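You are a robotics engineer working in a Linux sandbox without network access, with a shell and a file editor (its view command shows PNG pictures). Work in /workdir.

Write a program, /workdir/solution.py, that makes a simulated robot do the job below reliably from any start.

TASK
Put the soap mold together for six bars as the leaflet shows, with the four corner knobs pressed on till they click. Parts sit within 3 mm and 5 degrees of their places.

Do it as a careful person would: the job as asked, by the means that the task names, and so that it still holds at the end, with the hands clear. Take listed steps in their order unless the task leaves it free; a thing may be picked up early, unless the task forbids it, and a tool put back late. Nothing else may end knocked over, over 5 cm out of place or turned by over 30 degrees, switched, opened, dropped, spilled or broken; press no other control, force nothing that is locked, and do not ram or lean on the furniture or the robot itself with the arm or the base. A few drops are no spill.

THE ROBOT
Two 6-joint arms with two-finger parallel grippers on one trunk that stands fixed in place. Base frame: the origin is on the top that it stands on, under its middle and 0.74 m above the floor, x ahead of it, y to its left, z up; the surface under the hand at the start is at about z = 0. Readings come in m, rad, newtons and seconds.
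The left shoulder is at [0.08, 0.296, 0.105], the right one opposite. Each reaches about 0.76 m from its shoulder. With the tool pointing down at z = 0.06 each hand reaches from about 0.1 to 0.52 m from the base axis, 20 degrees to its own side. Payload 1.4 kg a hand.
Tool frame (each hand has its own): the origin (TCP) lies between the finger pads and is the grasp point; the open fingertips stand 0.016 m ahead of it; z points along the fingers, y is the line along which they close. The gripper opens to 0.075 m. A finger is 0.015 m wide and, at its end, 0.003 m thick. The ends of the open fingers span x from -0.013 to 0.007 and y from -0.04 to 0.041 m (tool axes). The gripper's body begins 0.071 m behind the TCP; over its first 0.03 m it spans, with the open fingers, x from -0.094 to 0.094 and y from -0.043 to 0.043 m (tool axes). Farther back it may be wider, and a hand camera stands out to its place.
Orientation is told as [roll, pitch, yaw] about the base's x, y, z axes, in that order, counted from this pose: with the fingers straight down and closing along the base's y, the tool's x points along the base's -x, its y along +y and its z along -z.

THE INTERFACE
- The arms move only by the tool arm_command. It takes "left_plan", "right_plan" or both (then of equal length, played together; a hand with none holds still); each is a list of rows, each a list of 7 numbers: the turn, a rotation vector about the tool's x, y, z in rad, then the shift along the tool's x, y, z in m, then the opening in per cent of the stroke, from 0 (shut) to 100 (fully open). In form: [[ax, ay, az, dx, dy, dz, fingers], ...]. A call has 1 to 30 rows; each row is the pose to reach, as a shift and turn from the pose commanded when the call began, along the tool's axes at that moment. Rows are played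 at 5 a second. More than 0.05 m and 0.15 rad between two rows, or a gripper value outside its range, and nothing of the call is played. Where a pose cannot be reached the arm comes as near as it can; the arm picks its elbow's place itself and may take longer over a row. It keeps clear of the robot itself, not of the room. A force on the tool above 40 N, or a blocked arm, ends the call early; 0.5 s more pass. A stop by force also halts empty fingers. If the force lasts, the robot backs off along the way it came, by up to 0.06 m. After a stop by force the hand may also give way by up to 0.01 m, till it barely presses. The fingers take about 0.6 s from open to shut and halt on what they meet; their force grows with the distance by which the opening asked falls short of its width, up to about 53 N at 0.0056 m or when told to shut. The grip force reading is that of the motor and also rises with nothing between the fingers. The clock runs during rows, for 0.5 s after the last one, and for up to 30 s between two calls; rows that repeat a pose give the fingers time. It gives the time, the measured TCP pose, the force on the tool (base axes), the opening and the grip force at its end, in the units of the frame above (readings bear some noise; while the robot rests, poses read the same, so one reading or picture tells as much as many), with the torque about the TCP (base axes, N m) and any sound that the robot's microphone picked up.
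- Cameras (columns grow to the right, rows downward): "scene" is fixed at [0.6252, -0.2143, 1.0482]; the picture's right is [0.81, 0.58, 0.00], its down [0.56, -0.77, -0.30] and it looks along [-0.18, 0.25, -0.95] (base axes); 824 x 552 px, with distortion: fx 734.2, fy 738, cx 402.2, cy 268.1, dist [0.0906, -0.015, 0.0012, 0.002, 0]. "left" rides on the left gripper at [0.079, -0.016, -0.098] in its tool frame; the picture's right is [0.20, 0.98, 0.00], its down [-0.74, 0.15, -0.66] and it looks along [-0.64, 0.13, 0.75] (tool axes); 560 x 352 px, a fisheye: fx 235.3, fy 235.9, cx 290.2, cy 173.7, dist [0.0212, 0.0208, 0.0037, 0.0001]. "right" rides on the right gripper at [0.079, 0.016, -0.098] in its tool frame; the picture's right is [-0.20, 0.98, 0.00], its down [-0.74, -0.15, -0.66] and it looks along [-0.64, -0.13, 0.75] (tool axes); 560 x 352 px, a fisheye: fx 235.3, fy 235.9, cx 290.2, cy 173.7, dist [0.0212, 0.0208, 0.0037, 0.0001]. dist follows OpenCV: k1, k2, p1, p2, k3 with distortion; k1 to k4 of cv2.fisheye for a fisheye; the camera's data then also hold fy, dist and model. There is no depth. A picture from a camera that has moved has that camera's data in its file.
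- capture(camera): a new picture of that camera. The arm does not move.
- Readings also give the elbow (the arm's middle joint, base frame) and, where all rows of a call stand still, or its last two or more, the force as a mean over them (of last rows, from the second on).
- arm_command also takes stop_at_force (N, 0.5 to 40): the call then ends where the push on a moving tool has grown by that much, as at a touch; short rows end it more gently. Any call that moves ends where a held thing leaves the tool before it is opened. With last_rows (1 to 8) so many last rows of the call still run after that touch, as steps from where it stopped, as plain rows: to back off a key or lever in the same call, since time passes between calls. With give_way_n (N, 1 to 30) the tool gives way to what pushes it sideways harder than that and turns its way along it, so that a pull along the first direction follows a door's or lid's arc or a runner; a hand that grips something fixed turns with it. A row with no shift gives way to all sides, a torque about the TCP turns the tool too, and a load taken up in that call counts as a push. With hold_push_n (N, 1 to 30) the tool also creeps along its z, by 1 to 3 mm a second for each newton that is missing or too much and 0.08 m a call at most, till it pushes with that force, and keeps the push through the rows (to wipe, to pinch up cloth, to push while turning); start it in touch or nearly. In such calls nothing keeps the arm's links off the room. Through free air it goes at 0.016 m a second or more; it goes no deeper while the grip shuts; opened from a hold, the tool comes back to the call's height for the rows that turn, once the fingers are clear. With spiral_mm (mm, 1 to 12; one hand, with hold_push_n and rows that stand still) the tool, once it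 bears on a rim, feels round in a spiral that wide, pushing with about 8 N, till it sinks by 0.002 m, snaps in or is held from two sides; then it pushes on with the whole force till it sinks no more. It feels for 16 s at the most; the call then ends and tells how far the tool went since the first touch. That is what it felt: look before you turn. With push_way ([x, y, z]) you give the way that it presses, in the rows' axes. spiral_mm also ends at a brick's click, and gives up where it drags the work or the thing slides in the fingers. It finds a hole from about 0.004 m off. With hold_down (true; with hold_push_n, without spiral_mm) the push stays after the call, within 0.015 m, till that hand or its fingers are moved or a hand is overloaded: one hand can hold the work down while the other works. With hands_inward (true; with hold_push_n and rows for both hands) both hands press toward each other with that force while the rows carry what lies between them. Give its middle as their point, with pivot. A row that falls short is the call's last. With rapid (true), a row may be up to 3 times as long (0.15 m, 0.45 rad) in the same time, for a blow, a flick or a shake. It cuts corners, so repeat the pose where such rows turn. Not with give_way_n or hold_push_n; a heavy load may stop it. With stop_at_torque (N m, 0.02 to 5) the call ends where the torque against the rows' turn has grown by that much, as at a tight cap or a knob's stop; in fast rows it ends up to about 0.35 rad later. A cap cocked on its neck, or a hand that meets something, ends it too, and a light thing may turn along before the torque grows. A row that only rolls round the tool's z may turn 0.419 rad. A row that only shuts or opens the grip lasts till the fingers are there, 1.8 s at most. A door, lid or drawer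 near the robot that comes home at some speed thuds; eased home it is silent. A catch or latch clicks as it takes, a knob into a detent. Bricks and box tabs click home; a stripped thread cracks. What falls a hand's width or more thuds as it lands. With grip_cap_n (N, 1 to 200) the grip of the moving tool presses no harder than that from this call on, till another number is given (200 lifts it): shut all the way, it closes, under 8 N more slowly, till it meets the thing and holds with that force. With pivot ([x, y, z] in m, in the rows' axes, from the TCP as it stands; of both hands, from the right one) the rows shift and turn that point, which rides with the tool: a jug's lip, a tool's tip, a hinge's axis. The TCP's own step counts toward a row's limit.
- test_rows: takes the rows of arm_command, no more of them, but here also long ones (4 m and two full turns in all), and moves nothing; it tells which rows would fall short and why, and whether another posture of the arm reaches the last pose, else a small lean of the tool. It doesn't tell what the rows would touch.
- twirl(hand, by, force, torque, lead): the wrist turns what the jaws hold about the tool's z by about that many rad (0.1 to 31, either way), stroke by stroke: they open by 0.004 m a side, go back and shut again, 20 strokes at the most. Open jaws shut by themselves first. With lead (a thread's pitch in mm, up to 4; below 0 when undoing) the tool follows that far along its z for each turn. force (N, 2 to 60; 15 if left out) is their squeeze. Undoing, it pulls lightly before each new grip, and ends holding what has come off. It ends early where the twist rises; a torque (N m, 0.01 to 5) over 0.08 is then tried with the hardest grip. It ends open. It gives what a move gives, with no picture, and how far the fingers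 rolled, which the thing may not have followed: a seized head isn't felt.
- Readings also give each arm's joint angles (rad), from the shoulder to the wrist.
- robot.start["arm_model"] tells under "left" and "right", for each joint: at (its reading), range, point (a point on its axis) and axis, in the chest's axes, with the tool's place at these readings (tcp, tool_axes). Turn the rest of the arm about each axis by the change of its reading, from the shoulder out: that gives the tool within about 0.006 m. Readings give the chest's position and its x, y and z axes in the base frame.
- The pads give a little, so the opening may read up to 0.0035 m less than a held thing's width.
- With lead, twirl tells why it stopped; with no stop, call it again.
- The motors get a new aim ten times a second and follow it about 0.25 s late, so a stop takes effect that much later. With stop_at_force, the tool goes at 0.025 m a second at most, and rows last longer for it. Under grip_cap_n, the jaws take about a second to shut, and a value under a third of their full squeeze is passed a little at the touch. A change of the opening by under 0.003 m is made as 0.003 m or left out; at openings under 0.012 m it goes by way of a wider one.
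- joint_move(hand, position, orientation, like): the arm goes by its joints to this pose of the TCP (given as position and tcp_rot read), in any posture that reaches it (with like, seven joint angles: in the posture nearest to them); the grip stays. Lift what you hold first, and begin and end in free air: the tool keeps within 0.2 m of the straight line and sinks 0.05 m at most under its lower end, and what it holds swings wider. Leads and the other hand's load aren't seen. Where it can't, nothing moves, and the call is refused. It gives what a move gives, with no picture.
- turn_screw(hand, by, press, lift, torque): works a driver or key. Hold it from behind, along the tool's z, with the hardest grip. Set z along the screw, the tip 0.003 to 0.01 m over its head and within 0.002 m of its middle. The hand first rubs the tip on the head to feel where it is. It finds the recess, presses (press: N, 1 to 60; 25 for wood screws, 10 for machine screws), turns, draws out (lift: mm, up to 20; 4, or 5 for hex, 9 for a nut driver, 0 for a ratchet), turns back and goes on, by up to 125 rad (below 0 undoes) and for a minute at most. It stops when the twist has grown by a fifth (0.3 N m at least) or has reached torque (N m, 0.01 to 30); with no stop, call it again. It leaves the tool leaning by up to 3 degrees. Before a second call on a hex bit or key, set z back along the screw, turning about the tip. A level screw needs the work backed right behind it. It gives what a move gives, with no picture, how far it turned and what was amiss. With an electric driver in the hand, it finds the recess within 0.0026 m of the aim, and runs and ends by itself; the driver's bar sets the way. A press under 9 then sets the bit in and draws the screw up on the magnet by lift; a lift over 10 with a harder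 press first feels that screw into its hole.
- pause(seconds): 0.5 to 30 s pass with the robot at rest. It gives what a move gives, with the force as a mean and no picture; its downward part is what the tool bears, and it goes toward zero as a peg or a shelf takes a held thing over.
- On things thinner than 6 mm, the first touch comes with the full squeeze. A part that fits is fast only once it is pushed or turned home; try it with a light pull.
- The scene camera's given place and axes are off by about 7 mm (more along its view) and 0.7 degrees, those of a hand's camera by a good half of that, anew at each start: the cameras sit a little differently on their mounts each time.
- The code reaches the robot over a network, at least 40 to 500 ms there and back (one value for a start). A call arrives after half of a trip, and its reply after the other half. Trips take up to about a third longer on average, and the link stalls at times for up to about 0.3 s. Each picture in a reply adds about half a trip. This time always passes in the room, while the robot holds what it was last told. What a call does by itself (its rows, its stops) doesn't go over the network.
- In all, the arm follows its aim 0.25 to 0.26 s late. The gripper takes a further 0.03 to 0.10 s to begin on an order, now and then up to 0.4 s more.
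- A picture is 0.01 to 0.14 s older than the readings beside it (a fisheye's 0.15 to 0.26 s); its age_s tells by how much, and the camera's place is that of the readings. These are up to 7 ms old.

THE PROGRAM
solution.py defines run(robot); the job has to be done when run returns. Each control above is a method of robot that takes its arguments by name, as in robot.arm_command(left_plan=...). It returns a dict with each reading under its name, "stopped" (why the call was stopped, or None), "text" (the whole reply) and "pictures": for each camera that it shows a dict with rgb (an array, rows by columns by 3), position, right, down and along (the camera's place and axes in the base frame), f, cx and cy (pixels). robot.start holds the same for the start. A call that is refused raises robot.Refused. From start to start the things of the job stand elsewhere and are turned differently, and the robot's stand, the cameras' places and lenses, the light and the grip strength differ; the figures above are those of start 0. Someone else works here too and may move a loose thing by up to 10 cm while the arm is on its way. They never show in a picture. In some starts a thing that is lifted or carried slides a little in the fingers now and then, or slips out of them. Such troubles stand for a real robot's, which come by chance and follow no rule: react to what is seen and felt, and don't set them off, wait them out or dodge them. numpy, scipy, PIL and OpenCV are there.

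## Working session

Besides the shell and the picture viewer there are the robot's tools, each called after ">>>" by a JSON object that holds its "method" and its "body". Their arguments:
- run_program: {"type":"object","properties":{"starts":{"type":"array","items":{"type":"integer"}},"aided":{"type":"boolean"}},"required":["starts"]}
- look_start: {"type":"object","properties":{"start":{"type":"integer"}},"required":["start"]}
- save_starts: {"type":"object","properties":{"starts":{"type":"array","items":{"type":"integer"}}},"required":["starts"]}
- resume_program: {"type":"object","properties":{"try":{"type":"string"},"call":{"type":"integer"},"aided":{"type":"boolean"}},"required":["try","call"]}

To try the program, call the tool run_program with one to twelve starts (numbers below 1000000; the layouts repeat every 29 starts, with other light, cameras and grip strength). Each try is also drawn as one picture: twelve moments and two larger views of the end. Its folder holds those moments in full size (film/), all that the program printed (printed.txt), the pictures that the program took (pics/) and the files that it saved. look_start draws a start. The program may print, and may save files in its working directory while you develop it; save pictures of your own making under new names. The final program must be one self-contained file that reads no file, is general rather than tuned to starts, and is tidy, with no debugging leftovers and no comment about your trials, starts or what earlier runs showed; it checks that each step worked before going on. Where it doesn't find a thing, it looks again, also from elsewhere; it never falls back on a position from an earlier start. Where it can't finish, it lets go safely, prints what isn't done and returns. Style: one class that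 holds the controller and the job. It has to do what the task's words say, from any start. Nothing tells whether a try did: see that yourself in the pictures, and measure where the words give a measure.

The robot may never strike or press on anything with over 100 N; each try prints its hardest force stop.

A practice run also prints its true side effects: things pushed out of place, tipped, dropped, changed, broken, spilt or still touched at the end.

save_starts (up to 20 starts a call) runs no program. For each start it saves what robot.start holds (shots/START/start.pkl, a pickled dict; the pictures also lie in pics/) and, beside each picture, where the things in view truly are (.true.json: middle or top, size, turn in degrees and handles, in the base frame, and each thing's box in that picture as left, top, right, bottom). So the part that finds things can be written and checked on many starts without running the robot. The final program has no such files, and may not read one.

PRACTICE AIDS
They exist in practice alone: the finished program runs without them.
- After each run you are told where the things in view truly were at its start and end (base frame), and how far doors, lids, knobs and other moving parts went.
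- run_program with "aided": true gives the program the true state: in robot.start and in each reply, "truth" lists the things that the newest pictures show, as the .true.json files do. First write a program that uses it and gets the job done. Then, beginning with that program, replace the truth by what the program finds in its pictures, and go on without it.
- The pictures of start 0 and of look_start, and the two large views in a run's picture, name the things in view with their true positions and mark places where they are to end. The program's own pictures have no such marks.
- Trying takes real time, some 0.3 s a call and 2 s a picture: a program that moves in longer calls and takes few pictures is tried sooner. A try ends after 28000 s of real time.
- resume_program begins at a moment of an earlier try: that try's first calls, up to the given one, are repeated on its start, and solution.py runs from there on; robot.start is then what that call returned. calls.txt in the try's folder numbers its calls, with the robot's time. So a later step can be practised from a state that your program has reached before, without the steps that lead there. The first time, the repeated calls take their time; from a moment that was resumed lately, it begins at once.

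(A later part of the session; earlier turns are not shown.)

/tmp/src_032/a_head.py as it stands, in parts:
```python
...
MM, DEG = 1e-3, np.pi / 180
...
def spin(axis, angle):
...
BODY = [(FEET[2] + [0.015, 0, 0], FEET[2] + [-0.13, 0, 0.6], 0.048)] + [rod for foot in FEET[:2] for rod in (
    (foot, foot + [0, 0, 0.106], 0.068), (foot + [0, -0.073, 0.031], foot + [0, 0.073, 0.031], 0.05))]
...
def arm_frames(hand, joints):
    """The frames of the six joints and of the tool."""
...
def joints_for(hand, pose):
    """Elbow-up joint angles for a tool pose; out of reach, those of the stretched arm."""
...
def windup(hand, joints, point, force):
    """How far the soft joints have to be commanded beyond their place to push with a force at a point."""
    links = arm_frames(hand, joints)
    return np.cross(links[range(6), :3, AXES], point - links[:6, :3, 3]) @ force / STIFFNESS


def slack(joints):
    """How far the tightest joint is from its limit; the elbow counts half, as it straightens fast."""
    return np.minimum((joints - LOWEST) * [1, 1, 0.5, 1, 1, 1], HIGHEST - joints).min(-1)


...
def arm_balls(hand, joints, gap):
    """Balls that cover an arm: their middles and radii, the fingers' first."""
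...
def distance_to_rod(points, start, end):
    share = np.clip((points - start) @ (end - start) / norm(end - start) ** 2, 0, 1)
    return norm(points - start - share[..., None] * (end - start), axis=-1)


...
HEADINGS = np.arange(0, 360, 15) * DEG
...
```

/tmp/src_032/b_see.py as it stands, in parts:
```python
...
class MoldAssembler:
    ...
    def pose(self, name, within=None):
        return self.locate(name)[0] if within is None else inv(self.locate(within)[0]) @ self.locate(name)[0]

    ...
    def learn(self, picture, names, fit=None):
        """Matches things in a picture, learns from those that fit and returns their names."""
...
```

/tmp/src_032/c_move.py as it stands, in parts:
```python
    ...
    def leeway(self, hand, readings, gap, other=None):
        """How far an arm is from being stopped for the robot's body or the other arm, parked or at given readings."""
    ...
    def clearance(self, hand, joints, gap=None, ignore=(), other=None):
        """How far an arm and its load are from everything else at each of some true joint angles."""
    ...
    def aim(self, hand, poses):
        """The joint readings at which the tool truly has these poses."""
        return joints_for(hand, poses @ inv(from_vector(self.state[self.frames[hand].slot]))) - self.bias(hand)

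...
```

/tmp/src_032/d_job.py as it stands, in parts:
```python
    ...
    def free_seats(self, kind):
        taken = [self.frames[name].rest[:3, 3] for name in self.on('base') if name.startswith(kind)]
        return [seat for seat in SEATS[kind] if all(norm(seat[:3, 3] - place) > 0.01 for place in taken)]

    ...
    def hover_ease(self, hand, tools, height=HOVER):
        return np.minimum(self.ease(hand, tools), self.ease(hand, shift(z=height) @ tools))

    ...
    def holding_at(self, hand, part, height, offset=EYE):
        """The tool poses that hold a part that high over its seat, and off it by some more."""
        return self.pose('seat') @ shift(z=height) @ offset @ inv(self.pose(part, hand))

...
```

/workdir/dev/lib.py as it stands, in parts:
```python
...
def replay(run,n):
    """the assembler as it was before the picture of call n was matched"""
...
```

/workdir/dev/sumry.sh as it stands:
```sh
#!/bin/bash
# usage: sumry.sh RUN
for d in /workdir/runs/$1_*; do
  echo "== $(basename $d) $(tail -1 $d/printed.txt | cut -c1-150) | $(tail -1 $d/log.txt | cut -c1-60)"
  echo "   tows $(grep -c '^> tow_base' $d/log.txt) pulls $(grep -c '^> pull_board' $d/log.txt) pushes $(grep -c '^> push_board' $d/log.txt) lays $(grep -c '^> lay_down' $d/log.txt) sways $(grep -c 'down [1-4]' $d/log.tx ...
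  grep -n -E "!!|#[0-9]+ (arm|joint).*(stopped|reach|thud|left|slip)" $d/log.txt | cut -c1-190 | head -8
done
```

```bash
cd /workdir && dev/sumry.sh 032; grep -n -v "scene:" runs/032_start341/log.txt | tail -110 | cut -c1-200
```

```text
== 032_start322 The mold is put together. | rss 395 calls 513 clock 1031.0 cpu 125.148171129
   tows 2 pulls 1 pushes 2 lays 2 sways 15 press 16 24 16 20  ends -0.1 1.4 0.1 0.2 0.2  0.6 0.6 0.1 -0.2 0.1 
== 032_start326 The mold is put together. | rss 320 calls 447 clock 947.6 cpu 105.62447991
   tows 1 pulls 1 pushes 1 lays 1 sways 4 press 16 20 24 24  ends  -1.2 -0.6 -0.5 0.6 0.7 0.2 0.6 0.1 0.2 -0.1 
321:!! mishap the knob 1 is not where it was expected
== 032_start331 The mold is put together. | rss 367 calls 431 clock 771.8 cpu 98.770850898
   tows 1 pulls 1 pushes 1 lays 1 sways 5 press 16 24 16 16  ends 0.2 0.1 -0.3 -0.2 0.3 0.5  0.9 0.3 0.8 0.1 
== 032_start332 The mold is put together. | rss 327 calls 499 clock 986.6 cpu 119.032066224
   tows 2 pulls 1 pushes 1 lays 1 sways 5 press 20 16 16 24  ends 0.1 0.1 -0.1  -0.7 0.6 0.4 0.9 0.1  -0.1 
285:!! mishap the right hand does not get at the knob 1
332:!! mishap the right hand does not get at the knob 1
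== 032_start336 The mold is put together. | rss 393 calls 477 clock 871.7 cpu 112.301783497
   tows 1 pulls 1 pushes 1 lays 2 sways 9 press 20 16 20 20  ends 0.8 0.9  -0.5 -0.1 0.5 0.2 0.9 0.4 0.7 0.5 
== 032_start337 The mold is put together. | rss 386 calls 804 clock 1622.8 cpu 225.428129839
   tows 1 pulls 1 pushes 1 lays 4 sways 5 press 16 16 24 16  ends 1.4 -0.5 -0.3  -0.6 0.2 0.5 -0.2 -0.6 -0.3 -0.9 
274:!! mishap the left hand cannot reach its goal
290:   #310 arm_command None ["left hand out of reach, approached as far as the arm can: row 14 (row 14: the arm would meet the robot's body; short by 0.007 m and 0.035 rad)"]
294:   #313 arm_command None ["left hand out of reach, approached as far as the arm can: row 1 (row 1: the arm would meet the robot's body; short by 0.007 m and 0.052 rad)"]
313:!! mishap the knob 1 is not where it was expected
349:   #372 arm_command None ["left hand out of reach, approached as far as the arm can: row 14 (row 14: the arm would meet the robot's body; short by 0.001 m and 0.07 rad)"]
350:!! mishap the left arm was stopped: it cannot go there
469:!! mishap no hand gets at the knob 1
485:!! mishap no hand gets at the knob 2
== 032_start338 The mold is put together. | rss 326 calls 490 clock 947.7 cpu 112.310088824
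   tows 2 pulls 1 pushes 2 lays 1 sways 9 press 20 20 20 16  ends -0.3 -0.2  -0.1 -0.8 0.7 0.6 0.8 0.5  0.4 
286:   #322 arm_command stopped in row 14 (left hand): the force on the tool passed its limit at 40 N (the readings are from after the stop); the commanded pose is now the measured one []
287:!! mishap the left arm was stopped: stopped in row 14 (left hand): the force on the tool passed its limit at 40 N (the readings are from after the stop); the commanded pose is now the me
== 032_start340 The mold is put together. | rss 358 calls 492 clock 1007.6 cpu 118.253726988
   tows 1 pulls 1 pushes 1 lays 2 sways 9 press 28 20 16 24  ends 0.7 0.1 0.2 -0.1 -0.2 0.3 0.6  -0.5 -1.4 -0.6 
375:!! mishap no hand gets at the knob 3
== 032_start341 Gave up, as there is no way to bring the base within reach. Not done: a knob is not in place. | rss 309 calls 394 clock 838.4 cpu 159.421456806
   tows 7 pulls 0 pushes 0 lays 1 sways 0 press 24 24 24  ends 0.2  -0.3 0.2 -0.1 0.6 0.7 -0.3 -0.5 -0.4 
309:   #363 arm_command None ["left hand out of reach, approached as far as the arm can: row 3 (row 3: the arm would meet the robot's body; short by 0.003 m and 0.017 rad)"]
310:!! mishap the left arm was stopped: it cannot go there
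321:!! mishap there is no way to bring the base within reach
332:!! mishap there is no way to bring the base within reach
343:!! mishap there is no way to bring the base within reach
354:!! mishap there is no way to bring the base within reach
365:!! mishap there is no way to bring the base within reach
376:!! mishap there is no way to bring the base within reach
== 032_start342 The mold is put together. | rss 320 calls 445 clock 848.9 cpu 103.179201183
   tows 2 pulls 1 pushes 1 lays 0 sways 6 press 16 20 16 20  ends 0.2 0.3 -0.5 -0.6 -0.1 0.7 -0.1 0.3 0.5 0.1 0.6 
15:   #17 arm_command stopped in row 30 (right hand): the held thing left the tool; the commanded pose is now the measured one []
16:!! mishap the right arm was stopped: stopped in row 30 (right hand): the held thing left the tool; the commanded pose is now the measured one
== 032_start343 The mold is put together. | rss 376 calls 467 clock 950.6 cpu 113.394376471
   tows 2 pulls 1 pushes 1 lays 1 sways 10 press 24 16 24 20  ends 0.5 1.1 0.2 -0.4 0.3 0.3 0.6 1.1 0.9 0.1 0.4 
373:   #419 arm_command None ["left hand out of reach, approached as far as the arm can: row 27 (row 27: the arm would meet the robot's body; short by 0.007 m and 0.035 rad)"]
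377:   #422 arm_command None ["left hand out of reach, approached as far as the arm can: row 1 (row 1: the arm would meet the robot's body; short by 0.006 m and 0.035 rad)"]
== 032_start344 The mold is put together. | rss 329 calls 386 clock 730.6 cpu 86.921837041
   tows 1 pulls 0 pushes 0 lays 1 sways 2 press 20 20 16 16  ends -0.2 0.3 0.2 -0.5 -0.5 1.6 0.8 0.4  -0.3 -0.1 
247:> reach_for #282 t=565 ['left', 'knob 0', 0.046, 0.05]
248:  #284 t=569 left camera: knob_0=0.88/125 base=0.67/197 long_wall_1=0.96/94 long_divider_2=0.84/33 short_wall_1=0.72/43 cross_divider_3=0.94/38 short_board=0.72/354
249:  #286 t=571 left camera: knob_0=0.88/135
250:     reach miss [ 0.3 -0.8  0.7]
251:> put_on #290 t=579 ['left', 'knob 0']
252:  #292 t=582 left camera: base=0.75/217 long_wall_0=0.84/79 long_wall_1=0.79/72 long_divider_2=0.87/79 short_wall_1=0.82/84 cross_divider_3=0.89/142
253:  #295 t=586 left camera: base=0.73/228 long_wall_0=0.83/84 long_wall_1=0.77/83 long_divider_2=0.87/85 short_wall_1=0.83/86 cross_divider_3=0.89/162
254:   aligned [-0.   0.2 -0.1 -0.8 -0.3 12.5]
255:   down 0 [ 0.  -0.3  0.1  0.7  0.7  2.2]
256:   #304 arm_command None ['heard: snap']
257:   pressed 24 True [ 0.4  0.5 -0.  -1.5  1.1 -4.1] [0.5, 0.9, 22.0]
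258:  #308 t=607 left camera: knob_0=0.86/125 base=0.71/166 long_wall_0=0.82/67 long_wall_1=0.80/54 long_divider_2=0.86/68 short_wall_1=0.82/76 cross_divider_3=0.90/124
259:   end knob 0 [-0.3  0.2 -0.   0.1 -0.1 -0.5]
260:> survey #308 t=607 []
265:   at base [0.325 0.221] 20 | long board [ 0.391 -0.104] -90 | short board [0.387 0.48 ] -90 knobs 2
266:> fit_knob #310 t=612 []
267:> inspect #310 t=612 ['knob 1']
268:  #312 t=619 left camera: short_board=0.74/481
269:     rests 0/19:35 88/25:8 88/25:16 88/25:13 88/25:1 88/25:1 88/25:3
270:  #312 t=619 left camera: knob_1=0.91/125
271:     face 0.89 45.45845 [-0.5  -0.36  0.79]
272:   knob plan knob 1 0.25 left [0.347 0.511 0.019] [0.    0.002 1.   ]
273:> reach_for #312 t=619 ['left', 'knob 1', 0.046, 0.05]
274:  #314 t=622 left camera: knob_1=0.92/128 short_board=0.74/476
275:  #316 t=624 left camera: knob_1=0.93/135
276:     reach miss [-0.4 -0.2 -1. ]
277:> put_on #320 t=632 ['left', 'knob 1']
278:  #322 t=638 left camera: base=0.79/169 long_wall_0=0.84/70 long_wall_1=0.91/36 long_divider_2=0.88/60 short_wall_1=0.82/94 cross_divider_3=0.89/90
279:  #325 t=642 left camera: base=0.75/159 long_wall_0=0.82/73 long_wall_1=0.95/43 long_divider_2=0.90/63 short_wall_1=0.81/99 cross_divider_3=0.87/111
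280:   aligned [ 0.1  0.2 -0.1 -0.6 -0.3 13.1]
281:   down 0 [ 0.1 -0.1  0.3  0.4  0.3  1.5]
282:   #334 arm_command None ['heard: snap']
283:   pressed 24 True [ 0.   0.7  0.  -1.6  1.  -4.5] [-2.6, 0.0, 18.4]
284:  #338 t=662 left camera: knob_1=0.79/128 base=0.72/125 long_wall_0=0.81/53 long_wall_1=0.92/30 long_divider_2=0.91/61 short_wall_1=0.81/84 cross_divider_3=0.90/53
285:   end knob 1 [-0.   0.2 -0.   0.3 -0.1 -0.4]
286:> survey #338 t=662 []
291:   at base [0.325 0.221] 20 | long board [ 0.391 -0.104] -90 | short board [0.387 0.48 ] -90 knobs 1
292:> fit_knob #341 t=671 []
293:> inspect #341 t=671 ['knob 3']
294:  #343 t=678 left camera: short_board=0.71/391
295:     rests 0/18:37 88/25:1 88/25:15 88/25:16 88/25:8 88/25:2 88/25:4 32/15:3
296:  #343 t=678 left camera: knob_3=0.93/129
297:     face 0.93 41.192238 [-0.38 -0.49  0.78]
298:   knob plan knob 3 0.25 left [0.374 0.591 0.019] [-0.     0.002  1.   ]
299:> reach_for #343 t=678 ['left', 'knob 3', 0.046, 0.05]
300:  #345 t=682 left camera: knob_3=0.93/128 short_board=0.70/378
301:  #347 t=684 left camera: knob_3=0.92/135
302:     reach miss [-0.  -0.1 -0.3]
303:> put_on #351 t=692 ['left', 'knob 3']
304:  #353 t=697 left camera: base=0.71/377 long_wall_0=0.69/33 long_wall_1=0.85/81 long_divider_2=0.89/31 short_wall_0=0.79/73 cross_divider_2=0.87/34 cross_divider_3=0.78/34
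305:  #356 t=700 left camera: base=0.74/380 long_wall_0=0.71/26 long_wall_1=0.84/52 long_divider_2=0.85/31 short_wall_0=0.75/67 cross_divider_2=0.78/44 cross_divider_3=0.73/30
306:   aligned [-0.1 -0.2  0.1  0.9 -0.4 14.4]
307:   down 0 [-0.   0.  -0.  -0.2 -0.1  6. ]
308:   down 0 [-0.1  0.1 -0.2 -0.2  0.   0.5]
309:   #363 arm_command None ["left hand out of reach, approached as far as the arm can: row 3 (row 3: the arm would meet the robot's body; short by 0.003 m and 0.017 rad)"]
310:!! mishap the left arm was stopped: it cannot go there
311:    ~~~~~~~~~~~^^^^^^^^^^^^^^^^^^^^^^^^^^^^^^^^^^^^^^^^^^^^^^^^^^^^^^^^^^^^^^^^^^^    ~~~~~~~~~^^^^^^^^^^^^^^^^^^^^^^^^^^^^^^^^^^^^^^^^^
312:> withdraw #365 t=711 ['left']
313:> withdraw #371 t=720 ['right']
314:> survey #371 t=720 []
319:   at base [0.325 0.221] 20 | long board [ 0.391 -0.104] -90 | short board [0.387 0.48 ] -90 knobs 1
320:> tow_base #374 t=728 []
321:!! mishap there is no way to bring the base within reach
322:    r = f(self, *a, **k)                                  ~~~~~~~~~~~~~^^^^^^
323:> withdraw #375 t=728 ['left']
324:> withdraw #375 t=728 ['right']
325:> survey #375 t=728 []
330:   at base [0.325 0.221] 20 | long board [ 0.391 -0.104] -90 | short board [0.387 0.48 ] -90 knobs 1
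331:> tow_base #376 t=728 []
332:!! mishap there is no way to bring the base within reach
333:    r = f(self, *a, **k)                                  ~~~~~~~~~~~~~^^^^^^
334:> withdraw #377 t=728 ['left']
335:> withdraw #377 t=728 ['right']
336:> survey #377 t=728 []
341:   at base [0.325 0.221] 20 | long board [ 0.391 -0.104] -90 | short board [0.387 0.48 ] -90 knobs 1
342:> tow_base #378 t=728 []
343:!! mishap there is no way to bring the base within reach
344:    r = f(self, *a, **k)                                  ~~~~~~~~~~~~~^^^^^^
345:> withdraw #379 t=728 ['left']
346:> withdraw #379 t=728 ['right']
347:> survey #379 t=728 []
352:   at base [0.325 0.221] 20 | long board [ 0.391 -0.104] -90 | short board [0.387 0.48 ] -90 knobs 1
353:> tow_base #380 t=728 []
354:!! mishap there is no way to bring the base within reach
355:    r = f(self, *a, **k)                                  ~~~~~~~~~~~~~^^^^^^
356:> withdraw #381 t=728 ['left']
357:> withdraw #381 t=728 ['right']
358:> survey #381 t=728 []
363:   at base [0.325 0.221] 20 | long board [ 0.391 -0.104] -90 | short board [0.387 0.48 ] -90 knobs 1
364:> tow_base #382 t=728 []
365:!! mishap there is no way to bring the base within reach
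366:    r = f(self, *a, **k)                                  ~~~~~~~~~~~~~^^^^^^
367:> withdraw #383 t=728 ['left']
368:> withdraw #383 t=728 ['right']
369:> survey #383 t=728 []
374:   at base [0.325 0.221] 20 | long board [ 0.391 -0.104] -90 | short board [0.387 0.48 ] -90 knobs 1
375:> tow_base #384 t=728 []
376:!! mishap there is no way to bring the base within reach
377:    r = f(self, *a, **k)                                  ~~~~~~~~~~~~~^^^^^^
378:> withdraw #385 t=728 ['left']
379:> withdraw #385 t=728 ['right']
380:> survey #385 t=728 []
385:   at base [0.325 0.221] 20 | long board [ 0.391 -0.104] -90 | short board [0.387 0.48 ] -90 knobs 1
386:> tow_base #386 t=728 []
387:!! mishap there is no way to bring the base within reach
388:    r = f(self, *a, **k)                                  ~~~~~~~~~~~~~^^^^^^
389:> withdraw #387 t=728 ['left']
390:> set_aside #387 t=728 ['left', 'knob 3']
391:> withdraw #394 t=838 ['right']
392:rss 309 calls 394 clock 838.4 cpu 159.421456806
```

View /workdir/runs/032_start341/film.png

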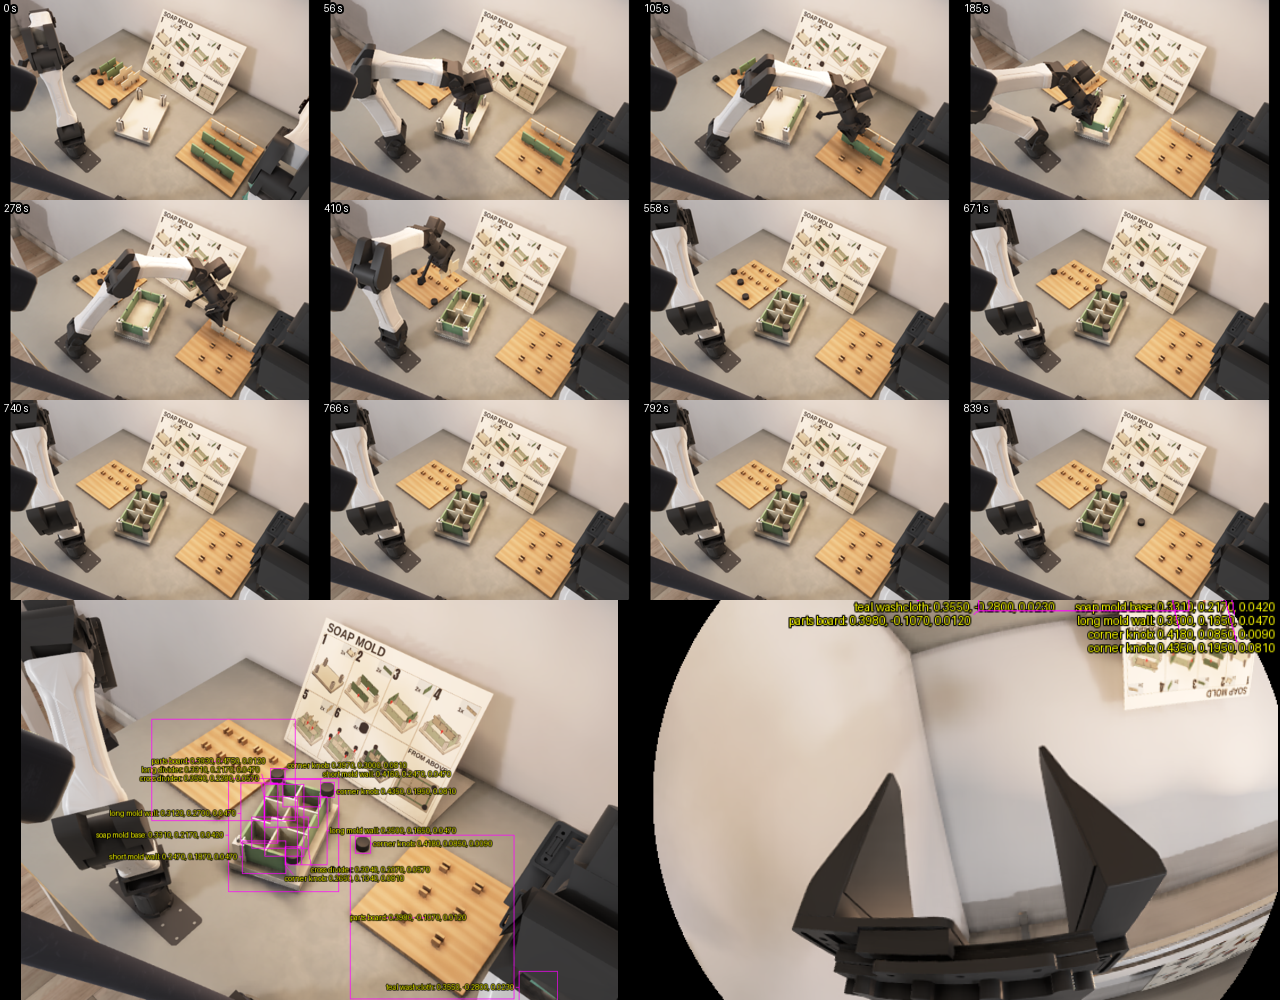

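```bash
cd /workdir/dev && cat > k12.py <<'EOF'
from lib import *
m,pic,names=replay('032_start341',356);m.learn(pic,names)
hand,name='left','knob 3'
print(m.pose('seat')[:3,3], m.pose(name,hand).round(3))
def press_way(tool):
    joints=m.aim(hand,tool)
    newton=windup(hand,joints,(tool@m.pose(name,hand))[:3,3],[0,0,-1])
    return joints+np.outer([0,8,12,16,24,36],newton)
tool=m.holding_at(hand,name,0)
J=press_way(tool)
print('joints',J[0],'leeway',m.leeway(hand,J,0.029)*1e3,'slack',slack(J))
print(arm_frames(hand,J)[:,6,:3,3])
mid,rad=arm_balls(hand,J[2],0.029)
for s,e,r in BODY: 
    d=distance_to_rod(mid,s,e)-r-rad;k=d[:-2].argmin();print(k,d[k].round(4),mid[k])
seat=m.free_seats('knob')[0]
for h in HEADINGS:
    tool=m.pose('base')@seat@spin(Z,h)@inv(m.pose(name,hand))
    J=press_way(tool)
    print(round(h/DEG),'ease',m.hover_ease(hand,tool,0.04).round(2),'q6',J[0,5].round(2),'lee',(m.leeway(hand,J,0.029)*1e3).round(0),'slack',slack(J).round(2)[[0,-1]], 'room', m.clearance(hand,joints_for(hand,tool),0.029,[name]).round(4))
EOF
export OMP_NUM_THREADS=1 OPENBLAS_NUM_THREADS=1; python3 k12.py; grep -E "^3(5[5-9]|6[0-9]) " ../runs/032_start341/trace.txt
```

```text
[0.221 0.244 0.081] [[-0.966  0.    -0.26   0.002]
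 [ 0.     1.     0.     0.   ]
 [ 0.26   0.    -0.966  0.013]
 [ 0.     0.     0.     1.   ]]
joints [-0.327 -0.485  2.3    1.028  0.065  0.052] leeway [  4.478  -3.002  -6.615 -10.13  -16.824 -25.814] slack [0.502 0.484 0.476 0.467 0.45  0.424]
[[0.226 0.235 0.095]
 [0.215 0.239 0.085]
 [0.209 0.24  0.08 ]
 [0.204 0.242 0.076]
 [0.192 0.246 0.067]
 [0.175 0.253 0.056]]
24 0.229 [0.112 0.268 0.163]
24 -0.0066 [0.112 0.268 0.163]
24 0.0696 [0.112 0.268 0.163]
20 0.4467 [0.251 0.203 0.179]
8 0.4113 [0.222 0.209 0.132]
0 ease 0.3 q6 -0.72 lee [64. 57. 54. 50. 44. 35.] slack [0.45 0.39] room 0.0037
15 ease 0.25 q6 -0.99 lee [75. 66. 62. 58. 49. 36.] slack [0.41 0.36] room 0.0037
30 ease 0.2 q6 -1.25 lee [73. 65. 62. 58. 50. 39.] slack [0.35 0.32] room 0.0039
45 ease 0.14 q6 -1.52 lee [74. 67. 63. 60. 53. 43.] slack [0.29 0.28] room 0.0041
60 ease 0.07 q6 -1.8 lee [71. 66. 63. 60. 54. 45.] slack [0.23 0.25] room 0.0045
75 ease -0.01 q6 -2.06 lee [65. 60. 58. 55. 50. 42.] slack [-0.01 -0.02] room 0.0038
90 ease -0.28 q6 -2.33 lee [58. 54. 51. 49. 44. 37.] slack [-0.28 -0.28] room 0.0035
105 ease -0.54 q6 -2.59 lee [55. 51. 48. 46. 42. 35.] slack [-0.54 -0.54] room 0.0035
120 ease -0.79 q6 -2.84 lee [56. 52. 49. 47. 43. 37.] slack [-0.79 -0.79] room 0.0038
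135 ease -1.04 q6 -3.09 lee [60. 56. 55. 53. 49. 43.] slack [-1.04 -1.04] room 0.0041
150 ease -0.89 q6 2.94 lee [56. 52. 50. 48. 44. 38.] slack [-0.89 -0.89] room 0.0039
165 ease -0.64 q6 2.69 lee [54. 50. 48. 46. 42. 35.] slack [-0.64 -0.64] room 0.0037
180 ease -0.39 q6 2.44 lee [57. 52. 50. 48. 43. 37.] slack [-0.39 -0.39] room 0.0037
195 ease -0.13 q6 2.18 lee [63. 58. 56. 53. 48. 41.] slack [-0.13 -0.13] room 0.0038
210 ease 0.03 q6 1.91 lee [68. 62. 60. 57. 52. 45.] slack [0.14 0.13] room 0.0045
225 ease 0.08 q6 1.64 lee [70. 64. 62. 59. 53. 44.] slack [0.24 0.25] room 0.0041
240 ease 0.15 q6 1.37 lee [70. 63. 59. 56. 49. 39.] slack [0.3  0.29] room 0.0039
255 ease 0.21 q6 1.1 lee [64. 58. 55. 52. 46. 36.] slack [0.36 0.33] room 0.0034
270 ease 0.26 q6 0.83 lee [39. 32. 29. 26. 20. 12.] slack [0.41 0.36] room 0.0035
285 ease 0.3 q6 0.57 lee [ 18.  11.   7.   4.  -2. -11.] slack [0.46 0.39] room 0.0038
300 ease 0.33 q6 0.31 lee [  5.  -3.  -6. -10. -17. -26.] slack [0.49 0.41] room 0.0045
315 ease 0.35 q6 0.05 lee [  4.  -3.  -7. -10. -17. -26.] slack [0.5  0.42] room 0.0047
330 ease 0.35 q6 -0.2 lee [ 17.  10.   7.   3.  -3. -12.] slack [0.5  0.42] room 0.0045
345 ease 0.33 q6 -0.46 lee [38. 31. 28. 25. 19. 10.] slack [0.48 0.41] room 0.0038
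355 700.2 left [0.2255, 0.2349, 0.116] [-0.045, -0.304, -0.382] [-0.3, 0.4, 1.3] 0.0275
357 702.5 left [0.2253, 0.2342, 0.1126] [-0.054, -0.304, -0.38] [0.2, 0.1, 0.1] 0.0275
358 703.7 left [0.2261, 0.2341, 0.1096] [-0.052, -0.304, -0.38] [-1.2, 0.2, 0.9] 0.0275
359 705.5 left [0.2253, 0.2348, 0.1011] [-0.05, -0.301, -0.382] [-0.1, -1.0, 0.5] 0.0275
360 706.9 left [0.2254, 0.2349, 0.0956] [-0.051, -0.3, -0.384] [0.3, -0.6, 1.9] 0.0275
361 708.5 left [0.225, 0.2353, 0.0955] [-0.049, -0.3, -0.386] [-0.1, -0.2, 4.0] 0.0275
362 710.1 left [0.2246, 0.2352, 0.0951] [-0.047, -0.299, -0.386] [0.3, 0.1, 7.9] 0.0275
363 711.4 left [0.2246, 0.2354, 0.095] [-0.047, -0.299, -0.388] [-0.5, -0.3, 10.7] 0.0275
366 713.6 left [0.2246, 0.2354, 0.095] [-0.047, -0.299, -0.388] [0.8, 0.2, 9.9] 0.0275
368 716.7 left [0.2457, 0.2114, 0.1295] [-0.036, -0.229, -0.384] [-0.5, 1.2, -1.1] 0.0275
369 718.2 left [0.2357, 0.2148, 0.1164] [-0.042, -0.161, -0.379] [-0.7, -0.3, -2.0] 0.0275
```

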